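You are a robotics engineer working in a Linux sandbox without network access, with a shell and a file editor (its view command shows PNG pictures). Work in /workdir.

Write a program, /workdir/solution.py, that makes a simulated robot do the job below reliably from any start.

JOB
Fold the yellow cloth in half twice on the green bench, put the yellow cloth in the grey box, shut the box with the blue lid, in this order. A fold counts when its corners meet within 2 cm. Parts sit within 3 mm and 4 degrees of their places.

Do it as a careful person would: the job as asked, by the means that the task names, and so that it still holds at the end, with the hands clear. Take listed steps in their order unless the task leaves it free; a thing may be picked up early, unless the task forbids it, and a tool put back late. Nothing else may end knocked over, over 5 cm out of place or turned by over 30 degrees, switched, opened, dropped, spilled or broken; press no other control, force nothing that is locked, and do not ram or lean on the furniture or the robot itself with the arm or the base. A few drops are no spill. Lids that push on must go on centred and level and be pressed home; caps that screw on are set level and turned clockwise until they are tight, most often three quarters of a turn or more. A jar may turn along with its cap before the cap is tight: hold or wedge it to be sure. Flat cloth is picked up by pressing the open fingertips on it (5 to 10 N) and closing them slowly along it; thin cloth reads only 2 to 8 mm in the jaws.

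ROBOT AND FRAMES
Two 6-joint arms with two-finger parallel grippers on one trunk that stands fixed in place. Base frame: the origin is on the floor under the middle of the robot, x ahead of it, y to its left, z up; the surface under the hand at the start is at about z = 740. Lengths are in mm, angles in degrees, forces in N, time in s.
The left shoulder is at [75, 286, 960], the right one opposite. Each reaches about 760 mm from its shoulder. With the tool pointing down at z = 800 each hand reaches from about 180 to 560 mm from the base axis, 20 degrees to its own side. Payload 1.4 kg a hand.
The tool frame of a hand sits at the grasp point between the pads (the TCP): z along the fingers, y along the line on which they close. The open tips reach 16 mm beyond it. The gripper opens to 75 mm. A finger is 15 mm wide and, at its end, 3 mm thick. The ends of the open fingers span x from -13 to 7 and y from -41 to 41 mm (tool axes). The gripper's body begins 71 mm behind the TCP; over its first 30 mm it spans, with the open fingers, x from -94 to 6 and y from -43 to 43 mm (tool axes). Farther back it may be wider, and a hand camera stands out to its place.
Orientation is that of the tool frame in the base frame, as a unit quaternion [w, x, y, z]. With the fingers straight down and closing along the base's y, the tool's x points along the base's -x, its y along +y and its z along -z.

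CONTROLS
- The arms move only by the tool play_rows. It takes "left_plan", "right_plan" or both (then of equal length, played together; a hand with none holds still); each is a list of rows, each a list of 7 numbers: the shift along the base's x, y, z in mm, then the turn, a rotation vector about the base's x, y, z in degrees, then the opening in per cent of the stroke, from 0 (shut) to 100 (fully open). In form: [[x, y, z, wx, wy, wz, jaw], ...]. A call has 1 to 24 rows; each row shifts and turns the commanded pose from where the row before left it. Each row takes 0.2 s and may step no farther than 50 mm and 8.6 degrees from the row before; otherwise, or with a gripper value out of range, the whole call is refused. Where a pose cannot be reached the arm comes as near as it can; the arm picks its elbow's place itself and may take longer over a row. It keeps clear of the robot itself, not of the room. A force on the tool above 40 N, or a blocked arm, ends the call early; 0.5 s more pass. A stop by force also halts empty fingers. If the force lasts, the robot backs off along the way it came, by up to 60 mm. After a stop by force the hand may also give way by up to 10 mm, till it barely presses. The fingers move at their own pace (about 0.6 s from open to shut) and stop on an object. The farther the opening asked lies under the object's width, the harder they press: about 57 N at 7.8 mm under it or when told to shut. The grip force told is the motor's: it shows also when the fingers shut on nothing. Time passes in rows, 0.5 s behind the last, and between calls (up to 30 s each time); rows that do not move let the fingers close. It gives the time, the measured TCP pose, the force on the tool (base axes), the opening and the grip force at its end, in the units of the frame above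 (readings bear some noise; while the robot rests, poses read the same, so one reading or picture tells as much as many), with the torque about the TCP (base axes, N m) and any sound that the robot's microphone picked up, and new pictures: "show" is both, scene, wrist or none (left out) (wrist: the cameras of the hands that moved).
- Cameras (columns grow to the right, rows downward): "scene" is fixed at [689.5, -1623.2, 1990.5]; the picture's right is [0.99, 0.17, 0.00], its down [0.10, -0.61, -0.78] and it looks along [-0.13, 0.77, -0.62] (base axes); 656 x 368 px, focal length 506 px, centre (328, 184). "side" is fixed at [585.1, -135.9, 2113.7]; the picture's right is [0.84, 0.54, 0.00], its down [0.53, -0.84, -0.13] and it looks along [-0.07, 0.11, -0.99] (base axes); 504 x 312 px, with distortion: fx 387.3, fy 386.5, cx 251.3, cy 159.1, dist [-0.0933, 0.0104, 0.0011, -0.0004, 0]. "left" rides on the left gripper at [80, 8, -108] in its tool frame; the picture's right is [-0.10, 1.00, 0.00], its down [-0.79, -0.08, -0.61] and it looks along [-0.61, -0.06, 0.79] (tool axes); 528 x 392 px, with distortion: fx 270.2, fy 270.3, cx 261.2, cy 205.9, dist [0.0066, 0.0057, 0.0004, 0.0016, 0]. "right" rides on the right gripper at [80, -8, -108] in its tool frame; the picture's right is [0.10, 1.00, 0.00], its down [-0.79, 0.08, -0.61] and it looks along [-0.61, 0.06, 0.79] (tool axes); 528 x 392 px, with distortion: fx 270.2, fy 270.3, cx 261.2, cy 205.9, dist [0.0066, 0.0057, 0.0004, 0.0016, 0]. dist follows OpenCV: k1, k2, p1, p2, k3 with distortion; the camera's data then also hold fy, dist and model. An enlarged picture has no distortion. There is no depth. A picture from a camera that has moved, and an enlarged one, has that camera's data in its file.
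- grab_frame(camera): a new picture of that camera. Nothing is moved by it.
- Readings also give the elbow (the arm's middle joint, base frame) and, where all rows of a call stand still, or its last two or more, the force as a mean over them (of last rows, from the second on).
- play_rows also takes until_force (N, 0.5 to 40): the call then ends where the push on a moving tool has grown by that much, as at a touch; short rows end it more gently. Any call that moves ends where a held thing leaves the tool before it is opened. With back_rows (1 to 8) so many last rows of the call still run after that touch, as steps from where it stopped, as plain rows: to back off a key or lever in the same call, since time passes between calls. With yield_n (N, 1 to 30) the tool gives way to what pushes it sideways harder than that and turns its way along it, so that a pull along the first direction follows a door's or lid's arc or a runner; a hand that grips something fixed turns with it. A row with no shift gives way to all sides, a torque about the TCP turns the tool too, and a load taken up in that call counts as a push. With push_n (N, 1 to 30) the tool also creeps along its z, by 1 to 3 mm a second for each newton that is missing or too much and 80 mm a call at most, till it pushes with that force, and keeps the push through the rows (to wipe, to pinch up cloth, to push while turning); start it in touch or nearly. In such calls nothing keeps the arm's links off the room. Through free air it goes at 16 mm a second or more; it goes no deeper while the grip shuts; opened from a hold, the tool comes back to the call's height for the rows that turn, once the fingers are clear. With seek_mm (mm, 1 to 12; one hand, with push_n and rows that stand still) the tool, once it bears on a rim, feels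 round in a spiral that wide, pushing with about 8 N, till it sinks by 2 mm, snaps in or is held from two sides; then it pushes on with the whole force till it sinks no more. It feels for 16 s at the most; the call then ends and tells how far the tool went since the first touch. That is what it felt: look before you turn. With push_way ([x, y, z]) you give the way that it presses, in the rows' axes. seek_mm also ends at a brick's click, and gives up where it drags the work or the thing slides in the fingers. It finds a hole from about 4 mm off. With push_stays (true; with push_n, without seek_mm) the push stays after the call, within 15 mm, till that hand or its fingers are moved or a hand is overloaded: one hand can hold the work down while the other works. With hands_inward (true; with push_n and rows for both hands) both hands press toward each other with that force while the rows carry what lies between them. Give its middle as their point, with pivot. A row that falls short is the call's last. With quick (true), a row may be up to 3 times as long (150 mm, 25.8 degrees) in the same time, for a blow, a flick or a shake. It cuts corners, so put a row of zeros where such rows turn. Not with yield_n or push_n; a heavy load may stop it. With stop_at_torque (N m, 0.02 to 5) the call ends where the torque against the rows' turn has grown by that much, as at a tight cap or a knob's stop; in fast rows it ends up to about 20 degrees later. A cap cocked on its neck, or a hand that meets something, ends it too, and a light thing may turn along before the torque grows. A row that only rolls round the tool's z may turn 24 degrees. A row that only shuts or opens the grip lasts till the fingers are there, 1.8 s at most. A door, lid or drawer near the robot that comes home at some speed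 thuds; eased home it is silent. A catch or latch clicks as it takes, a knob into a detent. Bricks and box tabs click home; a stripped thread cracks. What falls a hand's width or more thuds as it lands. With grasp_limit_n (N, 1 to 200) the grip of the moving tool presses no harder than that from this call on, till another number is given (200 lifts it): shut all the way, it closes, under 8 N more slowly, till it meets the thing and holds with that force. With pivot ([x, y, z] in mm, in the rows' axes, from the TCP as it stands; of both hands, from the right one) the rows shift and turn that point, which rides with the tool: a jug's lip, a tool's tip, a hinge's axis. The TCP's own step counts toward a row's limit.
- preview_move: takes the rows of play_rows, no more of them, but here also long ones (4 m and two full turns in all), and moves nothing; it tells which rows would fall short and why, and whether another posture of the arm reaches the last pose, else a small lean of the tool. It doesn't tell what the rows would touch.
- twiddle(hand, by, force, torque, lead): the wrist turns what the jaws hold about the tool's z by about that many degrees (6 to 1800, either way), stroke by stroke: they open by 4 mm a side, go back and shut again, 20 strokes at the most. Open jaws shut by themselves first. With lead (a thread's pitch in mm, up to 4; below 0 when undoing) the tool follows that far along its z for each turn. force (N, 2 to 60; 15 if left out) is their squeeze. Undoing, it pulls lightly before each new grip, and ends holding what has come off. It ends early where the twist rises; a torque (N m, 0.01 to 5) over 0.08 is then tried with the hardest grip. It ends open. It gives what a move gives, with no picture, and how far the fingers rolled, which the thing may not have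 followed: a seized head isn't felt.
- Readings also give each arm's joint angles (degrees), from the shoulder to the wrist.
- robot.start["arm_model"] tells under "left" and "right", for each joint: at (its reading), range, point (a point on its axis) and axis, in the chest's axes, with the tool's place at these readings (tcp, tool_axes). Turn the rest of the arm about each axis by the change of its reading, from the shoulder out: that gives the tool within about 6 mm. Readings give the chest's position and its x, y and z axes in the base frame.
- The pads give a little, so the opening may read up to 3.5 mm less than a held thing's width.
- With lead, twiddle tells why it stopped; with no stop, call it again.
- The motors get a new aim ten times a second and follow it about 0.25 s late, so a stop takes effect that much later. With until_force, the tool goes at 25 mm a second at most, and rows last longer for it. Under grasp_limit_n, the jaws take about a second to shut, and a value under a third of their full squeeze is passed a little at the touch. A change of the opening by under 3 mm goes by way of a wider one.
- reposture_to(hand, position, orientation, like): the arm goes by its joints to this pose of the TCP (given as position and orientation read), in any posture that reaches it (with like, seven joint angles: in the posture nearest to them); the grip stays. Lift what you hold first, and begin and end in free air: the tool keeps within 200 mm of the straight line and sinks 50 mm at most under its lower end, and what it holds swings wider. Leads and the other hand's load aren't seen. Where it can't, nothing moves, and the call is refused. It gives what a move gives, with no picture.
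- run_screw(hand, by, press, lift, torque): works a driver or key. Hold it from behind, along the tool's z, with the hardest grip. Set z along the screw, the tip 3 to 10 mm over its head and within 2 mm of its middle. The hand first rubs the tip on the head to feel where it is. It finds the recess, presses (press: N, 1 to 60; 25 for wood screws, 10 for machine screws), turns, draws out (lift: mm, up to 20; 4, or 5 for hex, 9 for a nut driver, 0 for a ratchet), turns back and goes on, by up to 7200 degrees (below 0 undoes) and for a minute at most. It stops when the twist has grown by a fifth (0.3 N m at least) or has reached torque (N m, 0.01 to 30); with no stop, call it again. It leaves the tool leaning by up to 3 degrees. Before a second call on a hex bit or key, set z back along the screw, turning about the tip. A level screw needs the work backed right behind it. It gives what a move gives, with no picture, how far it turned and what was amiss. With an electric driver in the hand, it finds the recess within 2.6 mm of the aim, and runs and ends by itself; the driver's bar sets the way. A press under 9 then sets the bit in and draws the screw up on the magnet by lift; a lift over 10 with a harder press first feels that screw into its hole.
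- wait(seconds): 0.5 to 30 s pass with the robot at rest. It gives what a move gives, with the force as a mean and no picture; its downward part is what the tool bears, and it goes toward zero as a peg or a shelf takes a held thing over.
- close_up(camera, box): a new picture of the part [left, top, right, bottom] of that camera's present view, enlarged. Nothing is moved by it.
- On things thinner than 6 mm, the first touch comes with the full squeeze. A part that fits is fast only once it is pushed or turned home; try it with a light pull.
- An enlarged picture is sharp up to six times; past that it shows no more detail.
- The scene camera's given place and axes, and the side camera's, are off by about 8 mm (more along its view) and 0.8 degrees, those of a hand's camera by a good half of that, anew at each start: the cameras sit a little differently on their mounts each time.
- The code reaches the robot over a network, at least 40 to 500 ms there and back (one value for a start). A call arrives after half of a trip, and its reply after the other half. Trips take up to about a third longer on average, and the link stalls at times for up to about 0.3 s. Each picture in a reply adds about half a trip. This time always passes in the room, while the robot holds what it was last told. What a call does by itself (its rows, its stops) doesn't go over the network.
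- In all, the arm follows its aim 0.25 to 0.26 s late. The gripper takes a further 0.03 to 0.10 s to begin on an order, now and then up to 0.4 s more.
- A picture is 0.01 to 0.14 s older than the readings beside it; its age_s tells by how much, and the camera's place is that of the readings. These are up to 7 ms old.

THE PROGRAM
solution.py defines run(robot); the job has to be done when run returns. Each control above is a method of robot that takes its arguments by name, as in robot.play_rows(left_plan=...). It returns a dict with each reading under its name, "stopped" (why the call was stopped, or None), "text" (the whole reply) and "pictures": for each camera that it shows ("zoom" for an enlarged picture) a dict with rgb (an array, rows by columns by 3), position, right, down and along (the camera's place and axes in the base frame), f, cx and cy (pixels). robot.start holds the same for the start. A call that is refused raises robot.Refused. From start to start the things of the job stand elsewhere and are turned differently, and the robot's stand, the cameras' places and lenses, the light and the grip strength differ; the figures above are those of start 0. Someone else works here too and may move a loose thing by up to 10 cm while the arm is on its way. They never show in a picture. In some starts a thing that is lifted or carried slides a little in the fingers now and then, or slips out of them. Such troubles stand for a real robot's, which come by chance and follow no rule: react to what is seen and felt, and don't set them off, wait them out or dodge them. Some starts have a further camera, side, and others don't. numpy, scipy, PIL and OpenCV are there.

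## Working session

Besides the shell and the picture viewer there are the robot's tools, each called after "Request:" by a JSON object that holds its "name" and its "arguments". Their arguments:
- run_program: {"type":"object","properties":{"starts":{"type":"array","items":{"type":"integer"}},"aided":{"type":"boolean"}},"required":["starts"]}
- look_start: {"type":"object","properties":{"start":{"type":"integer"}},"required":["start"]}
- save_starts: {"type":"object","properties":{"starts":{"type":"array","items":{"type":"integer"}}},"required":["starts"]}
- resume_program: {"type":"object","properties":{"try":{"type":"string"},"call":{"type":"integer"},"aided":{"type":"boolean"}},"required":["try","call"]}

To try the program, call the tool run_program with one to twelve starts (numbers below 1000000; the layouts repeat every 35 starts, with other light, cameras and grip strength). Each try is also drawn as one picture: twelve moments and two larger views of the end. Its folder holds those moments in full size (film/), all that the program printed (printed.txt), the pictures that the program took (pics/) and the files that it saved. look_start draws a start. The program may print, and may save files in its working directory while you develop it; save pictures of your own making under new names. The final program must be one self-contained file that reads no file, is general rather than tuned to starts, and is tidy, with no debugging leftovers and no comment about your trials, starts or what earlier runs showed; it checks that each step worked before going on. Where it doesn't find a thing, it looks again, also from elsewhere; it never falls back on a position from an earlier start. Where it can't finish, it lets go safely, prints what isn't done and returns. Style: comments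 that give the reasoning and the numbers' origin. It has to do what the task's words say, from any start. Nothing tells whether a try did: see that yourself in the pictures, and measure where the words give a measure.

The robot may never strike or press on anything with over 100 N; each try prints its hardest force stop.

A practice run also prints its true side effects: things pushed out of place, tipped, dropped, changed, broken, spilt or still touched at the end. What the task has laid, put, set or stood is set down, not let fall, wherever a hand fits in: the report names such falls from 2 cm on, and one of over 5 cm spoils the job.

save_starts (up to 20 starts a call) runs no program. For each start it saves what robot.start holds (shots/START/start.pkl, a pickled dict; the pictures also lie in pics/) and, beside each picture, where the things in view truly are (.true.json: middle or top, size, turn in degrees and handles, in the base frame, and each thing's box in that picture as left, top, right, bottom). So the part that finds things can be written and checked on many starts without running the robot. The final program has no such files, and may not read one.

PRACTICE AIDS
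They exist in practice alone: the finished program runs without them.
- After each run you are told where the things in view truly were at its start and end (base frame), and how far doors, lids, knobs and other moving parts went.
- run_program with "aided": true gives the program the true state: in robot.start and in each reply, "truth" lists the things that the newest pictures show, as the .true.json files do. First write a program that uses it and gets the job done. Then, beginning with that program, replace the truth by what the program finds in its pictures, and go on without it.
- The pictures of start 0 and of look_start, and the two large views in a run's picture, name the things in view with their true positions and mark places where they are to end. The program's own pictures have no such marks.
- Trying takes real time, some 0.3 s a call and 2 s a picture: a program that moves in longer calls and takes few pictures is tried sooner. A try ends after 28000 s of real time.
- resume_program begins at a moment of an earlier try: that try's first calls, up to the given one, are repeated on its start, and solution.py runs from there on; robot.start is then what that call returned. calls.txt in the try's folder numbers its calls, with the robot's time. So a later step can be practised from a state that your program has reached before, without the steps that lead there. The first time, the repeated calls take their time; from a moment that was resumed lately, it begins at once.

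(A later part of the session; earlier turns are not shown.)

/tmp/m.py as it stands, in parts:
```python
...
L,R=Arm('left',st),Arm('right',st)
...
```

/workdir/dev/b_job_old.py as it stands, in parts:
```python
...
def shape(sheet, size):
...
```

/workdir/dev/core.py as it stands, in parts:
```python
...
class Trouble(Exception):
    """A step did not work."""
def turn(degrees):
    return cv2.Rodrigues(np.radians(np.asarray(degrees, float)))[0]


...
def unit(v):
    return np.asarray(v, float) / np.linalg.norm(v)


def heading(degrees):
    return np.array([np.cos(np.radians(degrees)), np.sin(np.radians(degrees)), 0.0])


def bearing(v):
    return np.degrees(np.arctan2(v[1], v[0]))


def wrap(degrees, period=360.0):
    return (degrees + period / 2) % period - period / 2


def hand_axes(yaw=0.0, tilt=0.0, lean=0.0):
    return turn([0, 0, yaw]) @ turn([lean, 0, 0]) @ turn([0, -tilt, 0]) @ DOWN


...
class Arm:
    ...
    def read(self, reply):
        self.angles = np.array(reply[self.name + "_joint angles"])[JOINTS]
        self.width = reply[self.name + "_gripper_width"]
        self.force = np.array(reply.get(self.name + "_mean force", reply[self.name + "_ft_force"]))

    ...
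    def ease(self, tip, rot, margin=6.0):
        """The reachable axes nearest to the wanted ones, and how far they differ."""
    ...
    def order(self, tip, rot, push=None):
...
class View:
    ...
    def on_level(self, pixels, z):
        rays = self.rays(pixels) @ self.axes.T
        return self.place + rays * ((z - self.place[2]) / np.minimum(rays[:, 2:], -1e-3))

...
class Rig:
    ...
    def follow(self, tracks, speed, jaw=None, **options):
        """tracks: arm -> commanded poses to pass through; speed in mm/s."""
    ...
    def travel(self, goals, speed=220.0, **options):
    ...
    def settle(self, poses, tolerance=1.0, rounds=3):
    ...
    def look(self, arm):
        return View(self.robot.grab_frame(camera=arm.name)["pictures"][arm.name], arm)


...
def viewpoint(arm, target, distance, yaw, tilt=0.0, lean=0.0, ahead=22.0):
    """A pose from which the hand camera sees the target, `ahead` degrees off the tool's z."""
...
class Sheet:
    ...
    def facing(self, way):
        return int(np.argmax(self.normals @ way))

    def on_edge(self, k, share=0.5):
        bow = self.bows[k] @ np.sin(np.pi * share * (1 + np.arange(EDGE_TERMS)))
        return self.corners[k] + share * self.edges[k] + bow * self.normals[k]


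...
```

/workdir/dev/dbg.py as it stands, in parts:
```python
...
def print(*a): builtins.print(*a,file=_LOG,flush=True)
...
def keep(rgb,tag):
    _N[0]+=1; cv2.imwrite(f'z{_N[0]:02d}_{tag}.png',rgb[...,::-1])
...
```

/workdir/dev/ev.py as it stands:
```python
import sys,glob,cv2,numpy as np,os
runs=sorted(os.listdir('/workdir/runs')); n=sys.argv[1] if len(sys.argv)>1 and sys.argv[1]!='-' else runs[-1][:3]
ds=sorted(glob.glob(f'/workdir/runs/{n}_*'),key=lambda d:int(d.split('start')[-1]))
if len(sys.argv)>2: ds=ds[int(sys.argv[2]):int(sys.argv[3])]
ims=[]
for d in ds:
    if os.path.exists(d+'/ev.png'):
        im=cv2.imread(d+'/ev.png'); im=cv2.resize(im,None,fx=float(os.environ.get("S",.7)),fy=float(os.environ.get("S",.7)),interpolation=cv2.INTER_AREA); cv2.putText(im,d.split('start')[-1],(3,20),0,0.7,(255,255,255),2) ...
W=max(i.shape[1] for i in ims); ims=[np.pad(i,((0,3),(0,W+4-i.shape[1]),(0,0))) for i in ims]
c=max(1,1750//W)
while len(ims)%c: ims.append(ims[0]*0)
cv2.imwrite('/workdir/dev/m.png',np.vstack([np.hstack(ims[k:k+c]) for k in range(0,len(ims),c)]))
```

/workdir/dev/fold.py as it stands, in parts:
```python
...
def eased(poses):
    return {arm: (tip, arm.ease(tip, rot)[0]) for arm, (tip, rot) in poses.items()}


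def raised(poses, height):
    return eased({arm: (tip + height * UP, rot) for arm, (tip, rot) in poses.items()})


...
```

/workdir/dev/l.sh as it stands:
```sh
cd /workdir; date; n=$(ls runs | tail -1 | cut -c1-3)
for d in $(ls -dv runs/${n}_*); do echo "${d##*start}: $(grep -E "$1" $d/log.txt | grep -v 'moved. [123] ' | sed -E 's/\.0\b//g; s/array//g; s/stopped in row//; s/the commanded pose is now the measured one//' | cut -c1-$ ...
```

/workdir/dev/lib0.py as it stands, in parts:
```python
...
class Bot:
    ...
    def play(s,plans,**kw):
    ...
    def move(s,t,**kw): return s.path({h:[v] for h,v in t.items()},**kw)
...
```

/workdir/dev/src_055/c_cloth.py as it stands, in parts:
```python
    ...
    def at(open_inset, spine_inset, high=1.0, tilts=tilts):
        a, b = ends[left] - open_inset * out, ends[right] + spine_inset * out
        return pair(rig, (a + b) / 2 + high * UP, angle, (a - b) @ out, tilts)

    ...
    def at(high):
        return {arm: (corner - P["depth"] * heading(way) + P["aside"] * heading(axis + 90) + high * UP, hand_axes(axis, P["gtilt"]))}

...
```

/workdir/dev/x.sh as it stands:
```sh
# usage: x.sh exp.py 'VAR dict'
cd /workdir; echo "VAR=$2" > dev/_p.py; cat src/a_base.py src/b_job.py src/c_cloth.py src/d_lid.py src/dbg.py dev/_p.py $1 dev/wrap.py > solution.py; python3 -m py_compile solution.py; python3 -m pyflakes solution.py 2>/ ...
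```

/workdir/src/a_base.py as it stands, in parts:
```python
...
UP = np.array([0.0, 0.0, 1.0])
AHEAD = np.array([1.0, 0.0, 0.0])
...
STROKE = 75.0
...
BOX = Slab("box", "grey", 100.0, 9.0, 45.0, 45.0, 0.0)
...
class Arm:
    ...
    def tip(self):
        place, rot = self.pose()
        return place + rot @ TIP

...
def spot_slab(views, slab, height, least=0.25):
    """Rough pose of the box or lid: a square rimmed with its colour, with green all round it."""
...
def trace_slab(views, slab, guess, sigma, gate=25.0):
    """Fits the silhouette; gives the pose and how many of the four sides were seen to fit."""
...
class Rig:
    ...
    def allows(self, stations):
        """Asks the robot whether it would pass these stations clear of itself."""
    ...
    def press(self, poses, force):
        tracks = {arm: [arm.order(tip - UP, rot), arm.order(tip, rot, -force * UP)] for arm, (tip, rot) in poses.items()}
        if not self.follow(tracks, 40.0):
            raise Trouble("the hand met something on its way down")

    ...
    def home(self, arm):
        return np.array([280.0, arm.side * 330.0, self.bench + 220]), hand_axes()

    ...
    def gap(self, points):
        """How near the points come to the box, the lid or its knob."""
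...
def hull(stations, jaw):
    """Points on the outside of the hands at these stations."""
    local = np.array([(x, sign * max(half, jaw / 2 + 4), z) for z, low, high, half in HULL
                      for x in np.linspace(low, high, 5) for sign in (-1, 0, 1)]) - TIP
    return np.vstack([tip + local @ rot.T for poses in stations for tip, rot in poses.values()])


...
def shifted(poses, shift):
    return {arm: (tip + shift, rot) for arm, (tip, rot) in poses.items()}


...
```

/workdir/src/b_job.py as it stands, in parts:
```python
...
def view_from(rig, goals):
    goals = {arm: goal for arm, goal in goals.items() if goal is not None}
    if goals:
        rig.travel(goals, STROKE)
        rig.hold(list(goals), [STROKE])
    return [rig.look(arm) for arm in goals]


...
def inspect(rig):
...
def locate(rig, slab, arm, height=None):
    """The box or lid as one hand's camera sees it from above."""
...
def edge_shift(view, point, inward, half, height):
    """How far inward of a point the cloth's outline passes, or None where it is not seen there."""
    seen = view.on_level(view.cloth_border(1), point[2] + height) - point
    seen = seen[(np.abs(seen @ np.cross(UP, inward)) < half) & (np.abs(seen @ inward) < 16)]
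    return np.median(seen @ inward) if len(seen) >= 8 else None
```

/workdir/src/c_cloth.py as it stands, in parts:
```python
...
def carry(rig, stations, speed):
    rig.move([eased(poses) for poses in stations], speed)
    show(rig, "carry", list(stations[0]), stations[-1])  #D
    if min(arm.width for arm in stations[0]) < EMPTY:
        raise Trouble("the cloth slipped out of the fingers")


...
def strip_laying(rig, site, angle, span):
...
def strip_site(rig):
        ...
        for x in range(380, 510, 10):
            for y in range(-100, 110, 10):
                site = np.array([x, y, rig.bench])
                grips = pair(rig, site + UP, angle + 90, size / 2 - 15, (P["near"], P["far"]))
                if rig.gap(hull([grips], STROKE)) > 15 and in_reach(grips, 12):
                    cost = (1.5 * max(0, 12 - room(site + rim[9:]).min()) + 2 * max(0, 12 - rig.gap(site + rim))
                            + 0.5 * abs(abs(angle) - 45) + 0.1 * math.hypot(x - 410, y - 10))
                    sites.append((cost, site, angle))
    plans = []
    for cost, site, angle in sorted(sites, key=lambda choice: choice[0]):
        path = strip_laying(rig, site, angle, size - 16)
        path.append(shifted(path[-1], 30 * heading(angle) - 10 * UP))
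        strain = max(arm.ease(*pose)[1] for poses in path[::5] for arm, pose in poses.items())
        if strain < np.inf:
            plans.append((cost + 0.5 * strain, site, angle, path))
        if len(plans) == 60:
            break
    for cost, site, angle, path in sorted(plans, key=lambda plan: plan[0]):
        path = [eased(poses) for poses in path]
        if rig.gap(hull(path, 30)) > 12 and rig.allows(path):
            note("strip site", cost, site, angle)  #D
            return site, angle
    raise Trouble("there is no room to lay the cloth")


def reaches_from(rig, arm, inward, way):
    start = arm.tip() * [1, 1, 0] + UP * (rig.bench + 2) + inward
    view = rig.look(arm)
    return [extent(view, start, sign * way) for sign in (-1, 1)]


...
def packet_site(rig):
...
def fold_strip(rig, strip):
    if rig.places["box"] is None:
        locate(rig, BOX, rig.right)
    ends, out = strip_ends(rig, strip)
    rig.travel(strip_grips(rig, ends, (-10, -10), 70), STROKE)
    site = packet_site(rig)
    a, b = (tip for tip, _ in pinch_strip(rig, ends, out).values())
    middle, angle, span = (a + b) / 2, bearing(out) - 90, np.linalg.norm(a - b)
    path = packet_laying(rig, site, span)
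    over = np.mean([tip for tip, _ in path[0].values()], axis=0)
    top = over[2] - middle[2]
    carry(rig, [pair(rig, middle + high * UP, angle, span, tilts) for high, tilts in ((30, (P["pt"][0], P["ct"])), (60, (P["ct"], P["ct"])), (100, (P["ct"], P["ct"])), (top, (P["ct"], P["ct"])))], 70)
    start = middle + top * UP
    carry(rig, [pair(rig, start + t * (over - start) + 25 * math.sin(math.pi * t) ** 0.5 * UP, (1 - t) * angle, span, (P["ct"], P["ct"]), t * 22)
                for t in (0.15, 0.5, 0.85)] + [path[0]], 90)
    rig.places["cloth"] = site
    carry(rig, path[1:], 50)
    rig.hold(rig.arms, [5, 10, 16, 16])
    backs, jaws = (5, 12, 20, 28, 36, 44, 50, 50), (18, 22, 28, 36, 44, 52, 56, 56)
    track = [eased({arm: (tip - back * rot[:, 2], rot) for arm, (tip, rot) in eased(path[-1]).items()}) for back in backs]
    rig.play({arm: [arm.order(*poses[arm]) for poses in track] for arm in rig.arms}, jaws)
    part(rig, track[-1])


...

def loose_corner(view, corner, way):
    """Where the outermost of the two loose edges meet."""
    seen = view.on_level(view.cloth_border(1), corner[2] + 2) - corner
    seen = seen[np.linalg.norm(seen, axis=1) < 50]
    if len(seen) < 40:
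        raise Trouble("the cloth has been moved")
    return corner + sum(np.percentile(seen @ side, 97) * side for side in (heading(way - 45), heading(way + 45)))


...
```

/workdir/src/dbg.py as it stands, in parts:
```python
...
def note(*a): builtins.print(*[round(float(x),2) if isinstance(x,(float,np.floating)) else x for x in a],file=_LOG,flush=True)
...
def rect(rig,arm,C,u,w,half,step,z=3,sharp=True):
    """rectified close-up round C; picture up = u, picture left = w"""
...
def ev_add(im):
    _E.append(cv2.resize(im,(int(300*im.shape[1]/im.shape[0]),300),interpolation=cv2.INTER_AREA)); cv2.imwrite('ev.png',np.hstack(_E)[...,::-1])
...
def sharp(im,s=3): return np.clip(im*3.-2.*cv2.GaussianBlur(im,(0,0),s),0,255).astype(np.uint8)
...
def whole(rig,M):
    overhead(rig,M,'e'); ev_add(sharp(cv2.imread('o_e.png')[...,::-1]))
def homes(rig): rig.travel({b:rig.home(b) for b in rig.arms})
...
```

```bash
cd /workdir; cp -r src dev/src_102; cp dev/e.py dev/e43.py; python3 - <<'EOF'
s=open('src/c_cloth.py').read()
old=s[s.index("    plans = []\n    for cost, site, angle in sorted(sites"):s.index("def reaches_from")]
new='''    plans = []
    for cost, site, angle in sorted(sites, key=lambda choice: choice[0]):
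        path = strip_laying(rig, site, angle, size - 16)
        path.append(shifted(path[-1], 30 * heading(angle) - 10 * UP))
        strain = max(arm.ease(*pose)[1] for poses in path[::5] for arm, pose in poses.items())
        if strain < np.inf:
            path = [eased(poses) for poses in path]
            if rig.gap(hull(path, 30)) > 12:
                plans.append((cost + 0.5 * strain, site, angle, path))
        if len(plans) == 30:
            break
    for cost, site, angle, path in sorted(plans, key=lambda plan: plan[0]):
        if rig.allows(path):
            note("strip site", cost, site, angle)  #D
            return site, angle
    raise Trouble("there is no room to lay the cloth")


'''
s=s.replace(old,new)
s=s[:s.index("def loose_corner")]
s+='''def outline_tips(rig, view, centre, ahead):
    """The pointed corners of the cloth's outline round a place, as (ahead, left) of it."""
    steps = np.arange(-44, 44, 0.25)
    pixels_of = lambda eye: eye.pixels(centre + steps[None, :, None] * ahead + steps[:, None, None] * np.cross(UP, ahead))
    pixels = np.clip(pixels_of(view), 0, view.rgb.shape[1::-1])
    box = np.r_[pixels.min(axis=0), pixels.max(axis=0)].round().astype(int).tolist()
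    zoom = View(rig.robot.close_up(camera=view.arm.name, box=box)["pictures"]["zoom"], view.arm)
    cloth = zoom.at(zoom.yellow, pixels_of(zoom)).reshape(len(steps), -1)
    px = pixels_of(zoom).reshape(len(steps), -1, 2).astype(np.float32); flat = cv2.remap(zoom.rgb, px[..., 0], px[..., 1], cv2.INTER_CUBIC); keep(flat, "tips")  #D
    contours = cv2.findContours(cloth.astype(np.uint8), cv2.RETR_EXTERNAL, cv2.CHAIN_APPROX_NONE)[0]
    if not contours:
        raise Trouble("the cloth has been moved")
    outline = steps[cv2.approxPolyDP(max(contours, key=len), 2.6, True)[::-1, 0]]
    ways = bearing((np.roll(outline, -1, axis=0) - outline).T)
    tips = outline[(wrap(ways - np.roll(ways, 1)) > 40) & (np.abs(outline).max(axis=1) < 41)]
    tips_picture(flat, tips)  #D
    return tips


def corner_miss(tips):
    """How far the loose corners lie apart; below 0 where the top one has been drawn back too far."""
    if len(tips) < 2:
        return 0.0
    ahead, left = max((np.abs(a - b) for a in tips for b in tips), key=np.linalg.norm)
    return math.copysign(math.hypot(ahead, left), left - 1.5 * ahead)


def packet_ahead(packet):
    """The way from the packet's crease to its far edge, from all four edges."""
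    far = packet.facing(AHEAD)
    return unit(sum(turn(90 * k * UP) @ packet.normals[far - k] for k in range(4)))


def measure_corners(rig, packet):
    arm, ahead = rig.left, packet_ahead(packet)
    outward = turn(45 * UP) @ ahead
    centre = max(packet.corners, key=lambda corner: corner @ outward) - 12 * outward + 3 * UP
    goal = viewpoint(arm, centre, 200, -115, 0, 18)
    if goal is None:
        raise Trouble("the corners of the cloth are out of sight")
    view = view_from(rig, {arm: goal, rig.right: rig.home(rig.right)})[0]
    tips = outline_tips(rig, view, centre, ahead)
    note("tips", corner_miss(tips), np.round(tips).tolist())  #D
    return corner_miss(tips)


def spine_grip(arm, pin, inward, jaw, high=0.0):
    roll = math.degrees(math.asin(4 / max(jaw, 28)))
    return eased({arm: (pin - jaw / 2 * inward + high * UP, turn(roll * np.cross(inward, UP)) @ hand_axes(bearing(inward) - 90, 15))})


def take_packet(rig, packet, draw, opening):
    arm, inward = rig.right, np.cross(UP, packet_ahead(packet))
    spine = packet.middle + inward * ((packet.on_edge(packet.facing(-inward)) - packet.middle) @ inward)
    pin = spine + (opening - 6) * inward + 2 * UP
    rig.travel({**spine_grip(arm, pin, inward, opening, 70), rig.left: rig.home(rig.left)}, STROKE)
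    near = spine_grip(arm, pin - 8 * inward, inward, opening, 32)
    rig.move([near], 70)
    rig.settle(near, 2)
    shift = edge_shift(rig.look(arm), spine, inward, 25, 2)
    note("edge again", shift)  #D
    if shift is None:
        raise Trouble("the cloth has been moved")
    pin = pin + shift * inward
    near = spine_grip(arm, pin, inward, opening, 16)
    rig.move([near], 60, opening)
    rig.settle(near)
    rig.press(spine_grip(arm, pin, inward, opening), 5)
    jaws = list(np.linspace(opening, 0, 2 + opening // 5)[1:]) + [0, 0]
    track = [spine_grip(arm, pin - draw * (1 - jaw / opening) * inward, inward, max(jaw, 8)) for jaw in jaws]
    rig.play({arm: [arm.order(*poses[arm], 2 * inward - 5 * UP) for poses in track]}, jaws)
    note("gather", opening, draw, arm.width, (arm.tip() - pin) @ inward)  #D
    arm.trim = np.zeros(6)
    rig.move(track[-1:], 60)
    if not 2 < arm.width < 20:
        raise Trouble("the fingers did not get the cloth")
    return track[-1][arm][0], inward


def swing_packet(rig, grip, inward, over, final):
    """Peels the packet off the bench and takes it, hanging, to where the laying begins."""
    arm, yaw = rig.right, bearing(inward) - 90
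    rise = [grip + up * UP + along * inward for up, along in ((15, 0), (70, 10), (over[2] - grip[2] + 4, 30))]
    carry(rig, [{arm: (place, hand_axes(yaw, 15))} for place in rise], 70)
    carry(rig, [{arm: (rise[-1] + t * (over - rise[-1]), hand_axes(yaw + t * (final - yaw), 15))} for t in (0.25, 0.5, 0.75, 1)], 80)


def trail(end, final, stations):
    return [end + back * heading(final + 90) + high * UP for back, high in stations]


def lay_packet(rig, places, final):
    arm, rot = rig.right, hand_axes(final, 15)
    rig.places["cloth"] = places[-1] * [1, 1, 0] + rig.bench * UP + 30 * heading(final + 90)
    carry(rig, [{arm: (place, rot)} for place in places], 50)
    jaws = [10, 15, 20, 26, 32, 36, 36]
    track = [eased({arm: (places[-1] + (jaw - 8) / 2 * heading(final - 90) - 4 * UP, rot)}) for jaw in jaws]
    rig.play({arm: [arm.order(*poses[arm]) for poses in track]}, jaws)
    rig.move([raised(track[-1], 40), raised(track[-1], 80)], 60)


def rehang(rig, packet, draw):
    grip, inward = take_packet(rig, packet, draw, P["pw"])
    d = P["rdrag"]
    places = trail(rig.site - [0, 75 - P["pw"] + 12, 0], 0, ((105 + d, P["top"]), (100 + d, 100), (50 + d, 55), (20 + d / 2, 30), (0, 14)))
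    swing_packet(rig, grip, inward, places[0], 0)
    lay_packet(rig, places, 0)


def box_trail(rig, box):
    final = wrap(bearing(box[1][:, 0]), 90)
    end = box[0] * [1, 1, 0] + (rig.bench + 4) * UP + (42 - 0.7 * (P["pw2"] - 50)) * heading(final - 90)
    return trail(end, final, ((190, 120), (152, 100), (95, 78), (45, 45), (15, 24), (0, 14))), final


def pack(rig, packet, box, draw):
    arm = rig.right
    grip, inward = take_packet(rig, packet, draw, P["pw2"])
    places, final = box_trail(rig, box)
    swing_packet(rig, grip, inward, places[0], final)
    view = rig.look(arm)
    keep(view.rgb, "hang"); spot_slab([view], BOX, box[0][2]); trace_slab([view], BOX, box, [10, 10, 1.5, 0.2, 0.2, 5])  #D
    lay_packet(rig, places, final)


def tuck(rig, box, over):
    """Draws cloth that lies over the rim in, with a fingertip on the cloth inside."""
    arm = rig.right
    side = box[1] @ np.r_[np.clip(over[:2], -52, 52), 0]
    start = {arm: ((box[0] + side) * [1, 1, 0] + UP * (rig.bench + 10), hand_axes(0, 15))}
    end = shifted(start, -40 * unit(side))
    rig.travel(raised(start, 90), 0)
    rig.move([eased(start)], 50)
    rig.follow({arm: [arm.order(*eased(poses)[arm], -3 * UP) for poses in (start, end)]}, 30)
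    rig.move([raised(end, 10), raised(end, 90)], 60)


def stow(rig):
    box, view = locate(rig, BOX, rig.right)
    rows, columns = np.nonzero(ndimage.binary_opening(view.yellow, iterations=2))
    seen = (view.on_level(np.c_[columns, rows], box[0][2]) - box[0]) @ box[1]
    out = np.abs(seen[:, :2]).max(axis=1) - BOX.half
    note("in box", (out < -3).sum(), ((out > -3) & (out < 40)).sum(), out[out < 40].max() if (out < 40).any() else None)  #D
    if (out < -3).sum() < 2000:
        pack(rig, inspect(rig), box, 0)
        stage(rig, 4, None)  #D
        return False
    over = seen[(out > -3) & (out < 40)]
    if len(over) > 15:
        tuck(rig, box, over.mean(axis=0))
    return len(over) <= 15


'''
s=s.replace("    site = packet_site(rig)\n","    site = rig.site = packet_site(rig)\n")
open('src/c_cloth.py','w').write(s)
d=open('src/dbg.py').read()
d+='''D.update(pt=(30,12),ct=24,pw=60,pw2=50,rdrag=60,top=145)
def tz(*a,**k): pass
def tips_picture(flat,tips):
    im=sharp(flat).copy()
    for k in range(16,352,40):
        for j in range(16,352,40): im[k:k+2,j:j+2]=(255,0,0)
    for t in tips: cv2.circle(im,(int((t[0]+44)*4),int((t[1]+44)*4)),9,(255,255,255),1)
    im=np.ascontiguousarray(im.transpose(1,0,2)[::-1,::-1]); cv2.putText(im,f'{corner_miss(tips):.0f}',(280,335),0,.9,(0,0,0),2); ev_add(im)
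def box_tips(rig):
    a=rig.right; box,view=locate(rig,BOX,a); B=box[0]-41*UP; R=turn(UP*wrap(bearing(box[1][:,0]),90))
    rows,columns=np.nonzero(ndimage.binary_opening(view.yellow,iterations=1))
    seen=(view.on_level(np.c_[columns,rows],B[2]+4)-B)@R
    reach=seen@heading(45); top=seen[reach>np.percentile(reach,99.9)].mean(0); C=B+R@(top*[1,1,0]-[9,9,-3])
    whole_=rect(rig,a,B,R[:,0],R[:,1],105,.5)
    tips=outline_tips(rig,view_from(rig,{a:viewpoint(a,C,200,15,-14,16)})[0],C,R[:,0]); ev_add(whole_)
    note('tips box',corner_miss(tips),np.round(tips).tolist())
'''
open('src/dbg.py','w').write(d)
EOF
cat > dev/e.py <<'EOF'
def let_go(rig): raise Done
def stage(rig,n,s):
    if n==2:
        measure_corners(rig,s)
        for draw in P['draws'][:-1]:
            rehang(rig,s,draw); s=inspect(rig); measure_corners(rig,s)
        homes(rig); whole(rig,s.middle)
        box=locate(rig,BOX,rig.right)[0]; pack(rig,s,box,P['draws'][-1]); box_tips(rig)
        raise Done
EOF
bash dev/x.sh dev/e.py "{1:dict(draws=(4,0,0)),2:dict(draws=(4,0,-5)),3:dict(draws=(0,4,0)),4:dict(draws=(8,-6,0)),8:dict(draws=(8,0,-5)),9:dict(draws=(0,0,-5)),10:dict(draws=(12,-12,0)),12:dict(draws=(4,-6,-5),pw=45,pw2=45),13:dict(draws=(8,0,0),pw=45,pw2=45),14:dict(draws=(6,0,0),pw=45,pw2=35),22:dict(draws=(4,0,0),pw=35,pw2=35),23:dict(draws=(8,-6,0),pw=35,pw2=35)}"
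python3 - <<'EOF'
import numpy as np,cv2
m=np.zeros((352,352),np.uint8); m[:200,:220]=1
steps=np.arange(-44,44,.25)
c=cv2.findContours(m,cv2.RETR_EXTERNAL,cv2.CHAIN_APPROX_NONE)[0]
o=steps[cv2.approxPolyDP(max(c,key=len),2.6,True)[::-1,0]]; v=(np.roll(o,-1,0)-o).T; w=np.degrees(np.arctan2(v[1],v[0])); print(o,(w-np.roll(w,1)+180)%360-180)
EOF
```

```text
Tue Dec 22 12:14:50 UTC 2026
[[ 10.75 -44.  ]
 [ 10.75   5.75]
 [-44.     5.75]
 [-44.   -44.  ]] [90. 90. 90. 90.]
```

Request:
{"name": "run_program", "arguments": {"starts": [1,2,3,4,8,9,10,12,13,14,22,23], "aided": true}}

```text
start 1: the program ran to its end; ended at 145 s after 96 calls; force stops 0; side effects: none; picture: runs/103_start1/film.png
truly, at the start (base frame, mm): yellow cloth middle [479.0, -72.0, 741.0]; green bench top [599.0, -50.0, 740.0], turned -90.0 degrees; box top [450.0, -370.0, 744.0], turned -90.0 degrees; blue lid middle [436.0, 246.0, 758.0], turned 1.0 degrees; grey box middle [450.0, -370.0, 762.0], turned -90.0 degrees
truly, at the end (base frame, mm): yellow cloth middle [446.0, -26.0, 745.0]; green bench top [599.0, -50.0, 740.0], turned -90.0 degrees; box top [450.0, -370.0, 744.0], turned -90.0 degrees; blue lid middle [436.0, 246.0, 758.0], turned 1.0 degrees; grey box middle [450.0, -370.0, 762.0], turned -90.0 degrees
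fold: the fingers did not get the cloth

start 2: the program ran to its end; ended at 237 s after 159 calls; force stops 0; side effects: none; picture: runs/103_start2/film.png
truly, at the start (base frame, mm): yellow cloth middle [447.0, -26.0, 741.0]; green bench top [549.0, -50.0, 740.0], turned -90.0 degrees; box top [400.0, -370.0, 744.0], turned -90.0 degrees; blue lid middle [412.0, 326.0, 758.0], turned -103.0 degrees; grey box middle [400.0, -370.0, 762.0], turned -90.0 degrees
truly, at the end (base frame, mm): yellow cloth middle [394.0, -386.0, 751.0]; green bench top [549.0, -50.0, 740.0], turned -90.0 degrees; box top [400.0, -370.0, 744.0], turned -90.0 degrees; blue lid middle [412.0, 326.0, 758.0], turned -103.0 degrees; grey box middle [400.0, -370.0, 762.0], turned -90.0 degrees

start 3: the program ran to its end; ended at 256 s after 156 calls; force stops 0; side effects: none; picture: runs/103_start3/film.png
truly, at the start (base frame, mm): yellow cloth middle [392.0, 21.0, 741.0]; green bench top [549.0, 0.0, 740.0], turned -90.0 degrees; box top [400.0, -320.0, 744.0], turned -90.0 degrees; blue lid middle [432.0, 356.0, 758.0], turned 54.0 degrees; grey box middle [400.0, -320.0, 762.0], turned -90.0 degrees
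truly, at the end (base frame, mm): yellow cloth middle [396.0, -333.0, 752.0]; green bench top [549.0, 0.0, 740.0], turned -90.0 degrees; box top [400.0, -320.0, 744.0], turned -90.0 degrees; blue lid middle [432.0, 356.0, 758.0], turned 54.0 degrees; grey box middle [400.0, -320.0, 762.0], turned -90.0 degrees

start 4: the program ran to its end; ended at 241 s after 160 calls; force stops 0; side effects: none; picture: runs/103_start4/film.png
truly, at the start (base frame, mm): yellow cloth middle [375.0, 2.0, 741.0]; green bench top [549.0, 0.0, 740.0], turned -90.0 degrees; box top [400.0, -320.0, 744.0], turned -90.0 degrees; blue lid middle [519.0, 420.0, 758.0], turned 106.0 degrees; grey box middle [400.0, -320.0, 762.0], turned -90.0 degrees
truly, at the end (base frame, mm): yellow cloth middle [400.0, -319.0, 750.0]; green bench top [549.0, 0.0, 740.0], turned -90.0 degrees; box top [400.0, -320.0, 744.0], turned -90.0 degrees; blue lid middle [519.0, 420.0, 758.0], turned 106.0 degrees; grey box middle [400.0, -320.0, 762.0], turned -90.0 degrees

start 8: the program ran to its end; ended at 247 s after 158 calls; force stops 0; side effects: none; picture: runs/103_start8/film.png
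truly, at the start (base frame, mm): yellow cloth middle [514.0, -42.0, 741.0]; green bench top [649.0, -50.0, 740.0], turned -90.0 degrees; box top [500.0, -370.0, 744.0], turned -90.0 degrees; blue lid middle [570.0, 317.0, 758.0], turned 94.0 degrees; grey box middle [500.0, -370.0, 762.0], turned -90.0 degrees
truly, at the end (base frame, mm): yellow cloth middle [496.0, -374.0, 751.0]; green bench top [649.0, -50.0, 740.0], turned -90.0 degrees; box top [500.0, -370.0, 744.0], turned -90.0 degrees; blue lid middle [570.0, 317.0, 758.0], turned 94.0 degrees; grey box middle [500.0, -370.0, 762.0], turned -90.0 degrees

start 9: the program ran to its end; ended at 246 s after 157 calls; force stops 0; side effects: none; picture: runs/103_start9/film.png
truly, at the start (base frame, mm): yellow cloth middle [396.0, -46.0, 741.0]; green bench top [549.0, 0.0, 740.0], turned -90.0 degrees; box top [400.0, -320.0, 744.0], turned -90.0 degrees; blue lid middle [459.0, 301.0, 758.0], turned -161.0 degrees; grey box middle [400.0, -320.0, 762.0], turned -90.0 degrees
truly, at the end (base frame, mm): yellow cloth middle [392.0, -317.0, 750.0]; green bench top [549.0, 0.0, 740.0], turned -90.0 degrees; box top [400.0, -320.0, 744.0], turned -90.0 degrees; blue lid middle [459.0, 301.0, 758.0], turned -161.0 degrees; grey box middle [400.0, -320.0, 762.0], turned -90.0 degrees

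start 10: the program ran to its end; ended at 291 s after 157 calls; force stops 0; side effects: none; picture: runs/103_start10/film.png
truly, at the start (base frame, mm): yellow cloth middle [380.0, -56.0, 741.0]; green bench top [549.0, -50.0, 740.0], turned -90.0 degrees; box top [400.0, -370.0, 744.0], turned -90.0 degrees; blue lid middle [454.0, 301.0, 758.0], turned 178.0 degrees; grey box middle [400.0, -370.0, 762.0], turned -90.0 degrees
truly, at the end (base frame, mm): yellow cloth middle [395.0, -382.0, 752.0]; green bench top [549.0, -50.0, 740.0], turned -90.0 degrees; box top [400.0, -370.0, 744.0], turned -90.0 degrees; blue lid middle [454.0, 301.0, 758.0], turned 178.0 degrees; grey box middle [400.0, -370.0, 762.0], turned -90.0 degrees

start 12: the program ran to its end; ended at 245 s after 159 calls; force stops 0; side effects: none; picture: runs/103_start12/film.png
truly, at the start (base frame, mm): yellow cloth middle [458.0, -19.0, 741.0]; green bench top [599.0, 0.0, 740.0], turned -90.0 degrees; box top [450.0, -320.0, 744.0], turned -90.0 degrees; blue lid middle [472.0, 371.0, 758.0], turned 111.0 degrees; grey box middle [450.0, -320.0, 762.0], turned -90.0 degrees
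truly, at the end (base frame, mm): yellow cloth middle [449.0, -326.0, 750.0]; green bench top [599.0, 0.0, 740.0], turned -90.0 degrees; box top [450.0, -320.0, 744.0], turned -90.0 degrees; blue lid middle [472.0, 371.0, 758.0], turned 111.0 degrees; grey box middle [450.0, -320.0, 762.0], turned -90.0 degrees

start 13: the program ran to its end; ended at 264 s after 164 calls; force stops 0; side effects: none; picture: runs/103_start13/film.png
truly, at the start (base frame, mm): yellow cloth middle [426.0, -17.0, 741.0]; green bench top [599.0, 0.0, 740.0], turned -90.0 degrees; box top [450.0, -320.0, 744.0], turned -90.0 degrees; blue lid middle [504.0, 355.0, 758.0], turned 124.0 degrees; grey box middle [450.0, -320.0, 762.0], turned -90.0 degrees
truly, at the end (base frame, mm): yellow cloth middle [446.0, -327.0, 750.0]; green bench top [599.0, 0.0, 740.0], turned -90.0 degrees; box top [450.0, -320.0, 744.0], turned -90.0 degrees; blue lid middle [504.0, 355.0, 758.0], turned 124.0 degrees; grey box middle [450.0, -320.0, 762.0], turned -90.0 degrees

start 14: the program ran to its end; ended at 249 s after 156 calls; force stops 0; side effects: none; picture: runs/103_start14/film.png
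truly, at the start (base frame, mm): yellow cloth middle [416.0, -40.0, 741.0]; green bench top [549.0, -50.0, 740.0], turned -90.0 degrees; box top [400.0, -370.0, 744.0], turned -90.0 degrees; blue lid middle [440.0, 389.0, 758.0], turned -97.0 degrees; grey box middle [400.0, -370.0, 762.0], turned -90.0 degrees
truly, at the end (base frame, mm): yellow cloth middle [397.0, -322.0, 765.0]; green bench top [549.0, -50.0, 740.0], turned -90.0 degrees; box top [400.0, -370.0, 744.0], turned -90.0 degrees; blue lid middle [440.0, 389.0, 758.0], turned -97.0 degrees; grey box middle [400.0, -370.0, 762.0], turned -90.0 degrees

start 22: the program ran to its end; ended at 241 s after 153 calls; force stops 0; side effects: gc cloth is still touched; picture: runs/103_start22/film.png
truly, at the start (base frame, mm): yellow cloth middle [412.0, -37.0, 741.0]; green bench top [549.0, -50.0, 740.0], turned -90.0 degrees; box top [400.0, -370.0, 744.0], turned -90.0 degrees; blue lid middle [371.0, 266.0, 758.0], turned 139.0 degrees; grey box middle [400.0, -370.0, 762.0], turned -90.0 degrees
truly, at the end (base frame, mm): yellow cloth middle [436.0, -5.0, 746.0]; green bench top [549.0, -50.0, 740.0], turned -90.0 degrees; box top [400.0, -370.0, 744.0], turned -90.0 degrees; blue lid middle [371.0, 266.0, 758.0], turned 139.0 degrees; grey box middle [400.0, -370.0, 762.0], turned -90.0 degrees
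fold: the fingers did not get the cloth

start 23: the program ran to its end; ended at 291 s after 160 calls; force stops 0; side effects: none; picture: runs/103_start23/film.png
truly, at the start (base frame, mm): yellow cloth middle [369.0, -37.0, 741.0]; green bench top [549.0, -50.0, 740.0], turned -90.0 degrees; box top [400.0, -370.0, 744.0], turned -90.0 degrees; blue lid middle [507.0, 324.0, 758.0], turned 144.0 degrees; grey box middle [400.0, -370.0, 762.0], turned -90.0 degrees
truly, at the end (base frame, mm): yellow cloth middle [393.0, -375.0, 751.0]; green bench top [549.0, -50.0, 740.0], turned -90.0 degrees; box top [400.0, -370.0, 744.0], turned -90.0 degrees; blue lid middle [507.0, 324.0, 758.0], turned 144.0 degrees; grey box middle [400.0, -370.0, 762.0], turned -90.0 degrees
```

```bash
cd /workdir; W=46 bash dev/l.sh 'VAR|TROUBLE|^extents|^gather|^tips|STOPPED' | cut -c1-520; S=.8 X=2400 python3 dev/ev.py - 0 12
```

```text
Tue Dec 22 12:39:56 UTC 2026
1: VAR {'draws': (4, 0, 0)}|STOPPED 90.2 [' 12 (right hand): the held thin|extents [123, 123] 3.1 3.1|tips 34.14 [[18, -25], [5, 6]]|STOPPED 128.9 ['left hand short: row 2 (row 2:|gather 60 4 0 -238.05|TROUBLE fold the fingers did not get the cloth|
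2: VAR {'draws': (4, 0, -5)}|extents [122, 116] 5.3 3.2|tips 35.42 [[18, -27], [17, -26], [12, -19], [|gather 60 4 3.6 -6.45|tips -25.87 [[10, -6], [10, 9], [-6, 14]]|gather 60 0 4 -4.58|tips 0 [[9, 6]]|gather 50 -5 4.3 3.08|tips box -42.29 [[13, 15], [-26, 32]]|
3: VAR {'draws': (0, 4, 0)}|extents [123, 120] 3.4 3.2|tips 34.55 [[23, -28], [8, 4]]|gather 60 0 3.7 -4.46|tips 36.56 [[17, -28], [14, -10], [8, 8]]|gather 60 4 8.7 -8.44|tips -56.58 [[14, -24], [11, -6], [8, 7], [-30|gather 50 0 4 -0.94|tips box -58.87 [[21, -3], [20, -2], [16, 16],|
4: VAR {'draws': (8, -6, 0)}|extents [114, 116] 6.7 3|tips 25.41 [[16, -22], [10, 3]]|gather 60 8 5.4 -11.41|tips 29.27 [[14, -23], [13, -13], [10, -10], [|gather 60 -6 8.4 1.28|tips 14.02 [[10, -8], [7, 6]]|gather 50 0 4.6 -6.85|tips box -18.2 [[14, 14], [-3, 19]]|
8: VAR {'draws': (8, 0, -5)}|extents [115, 119] 4.2 4.8|tips 37.23 [[24, -29], [8, -16], [8, 5]]|gather 60 8 6.7 -10.1|tips -29.47 [[11, -10], [7, 6], [-6, 14]]|gather 60 0 4.8 -4.56|tips -27.08 [[14, -5], [14, -4], [0, 5], [-4, |gather 50 -5 8.1 0.25|tips box -35.21 [[21, 4], [0, 16], [-4, 28], [|
9: VAR {'draws': (0, 0, -5)}|extents [118, 113] 4 4.6|tips 22.61 [[12, -18], [11, -16], [8, 4]]|gather 60 0 7.8 -2.39|tips 16.87 [[11, -11], [7, 6]]|gather 60 0 4.1 0.75|tips 39.47 [[14, -21], [12, -4], [4, 3], [-4, |gather 50 -5 4.6 -0.32|tips box -21.74 [[15, 12], [-4, 24]]|
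10: VAR {'draws': (12, -12, 0)}|extents [118, 114] 4.1 3.6|tips 24.04 [[10, -19], [6, -15], [6, 5]]|gather 60 12 3.7 -15.21|tips 41.66 [[3, -32], [6, -10], [7, 6], [-8, 8|gather 60 -12 3.8 5.07|tips 14.52 [[10, -8], [8, -6], [9, 6]]|gather 50 0 4.5 0.36|tips box -45.9 [[14, 15], [-24, 41]]|
12: VAR {'draws': (4, -6, -5), 'pw': 45, 'pw2': 45|extents [113, 112] 4.6 3.4|tips 24.03 [[13, -16], [5, 7]]|gather 45 4 3.7 -1.92|tips 0 [[8, 8]]|gather 45 -6 3.8 3.66|tips 0 [[7, 8]]|gather 45 -5 4 0.65|tips box -15.3 [[16, 14], [0, 16]]|
13: VAR {'draws': (8, 0, 0), 'pw': 45, 'pw2': 45}|extents [118, 119] 3.5 2.8|tips 34.22 [[22, -27], [7, 4]]|gather 45 8 3.6 -7.31|tips 19.3 [[13, -11], [8, 8]]|gather 45 0 4.1 0.37|tips 14.96 [[10, -8], [8, 6]]|gather 45 0 3.7 -0.78|tips box -19.17 [[13, 14], [-6, 18]]|
14: VAR {'draws': (6, 0, 0), 'pw': 45, 'pw2': 35}|extents [116, 121] 6.2 2.9|tips 28.9 [[19, -22], [18, -21], [9, -12], [5,|gather 45 6 4.6 -4.42|tips -41.38 [[19, -14], [16, 0], [1, 7], [-8, |gather 45 0 8.9 -3.77|tips -44.58 [[14, 4], [-29, 15]]|gather 35 0 3.2 -2.16|tips box 0 [[-1, -5]]|
22: VAR {'draws': (4, 0, 0), 'pw': 35, 'pw2': 35}|STOPPED 86.6 [' 12 (right hand): the held thin|extents [123, 119] 3.8 3.9|tips 56.68 [[14, -30], [11, 5], [-16, 18]]|gather 35 4 3 -2.48|tips 0 [[10, 8]]|gather 35 0 3.2 3.39|STOPPED 213.7 ['left hand short: row 8 (row 8:|tips -40.81 [[12, 7], [-29, 4]]|gather 35 0 0.1 12.83|TROUBLE fold the fingers did not get the cloth|
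23: VAR {'draws': (8, -6, 0), 'pw': 35, 'pw2': 35}|STOPPED 112.5 [' 12 (left hand): the held thin|extents [117, 115] 4.1 4.4|tips 23.3 [[12, -18], [9, 5]]|gather 35 8 2.7 -6.46|tips -26.8 [[9, 8], [-16, 16]]|gather 35 -6 3.2 7.42|tips -34.8 [[12, 8], [-22, 16]]|gather 35 0 3.5 -1.86|tips box -24.67 [[16, 14], [16, 14], [-7, 22]]|
```

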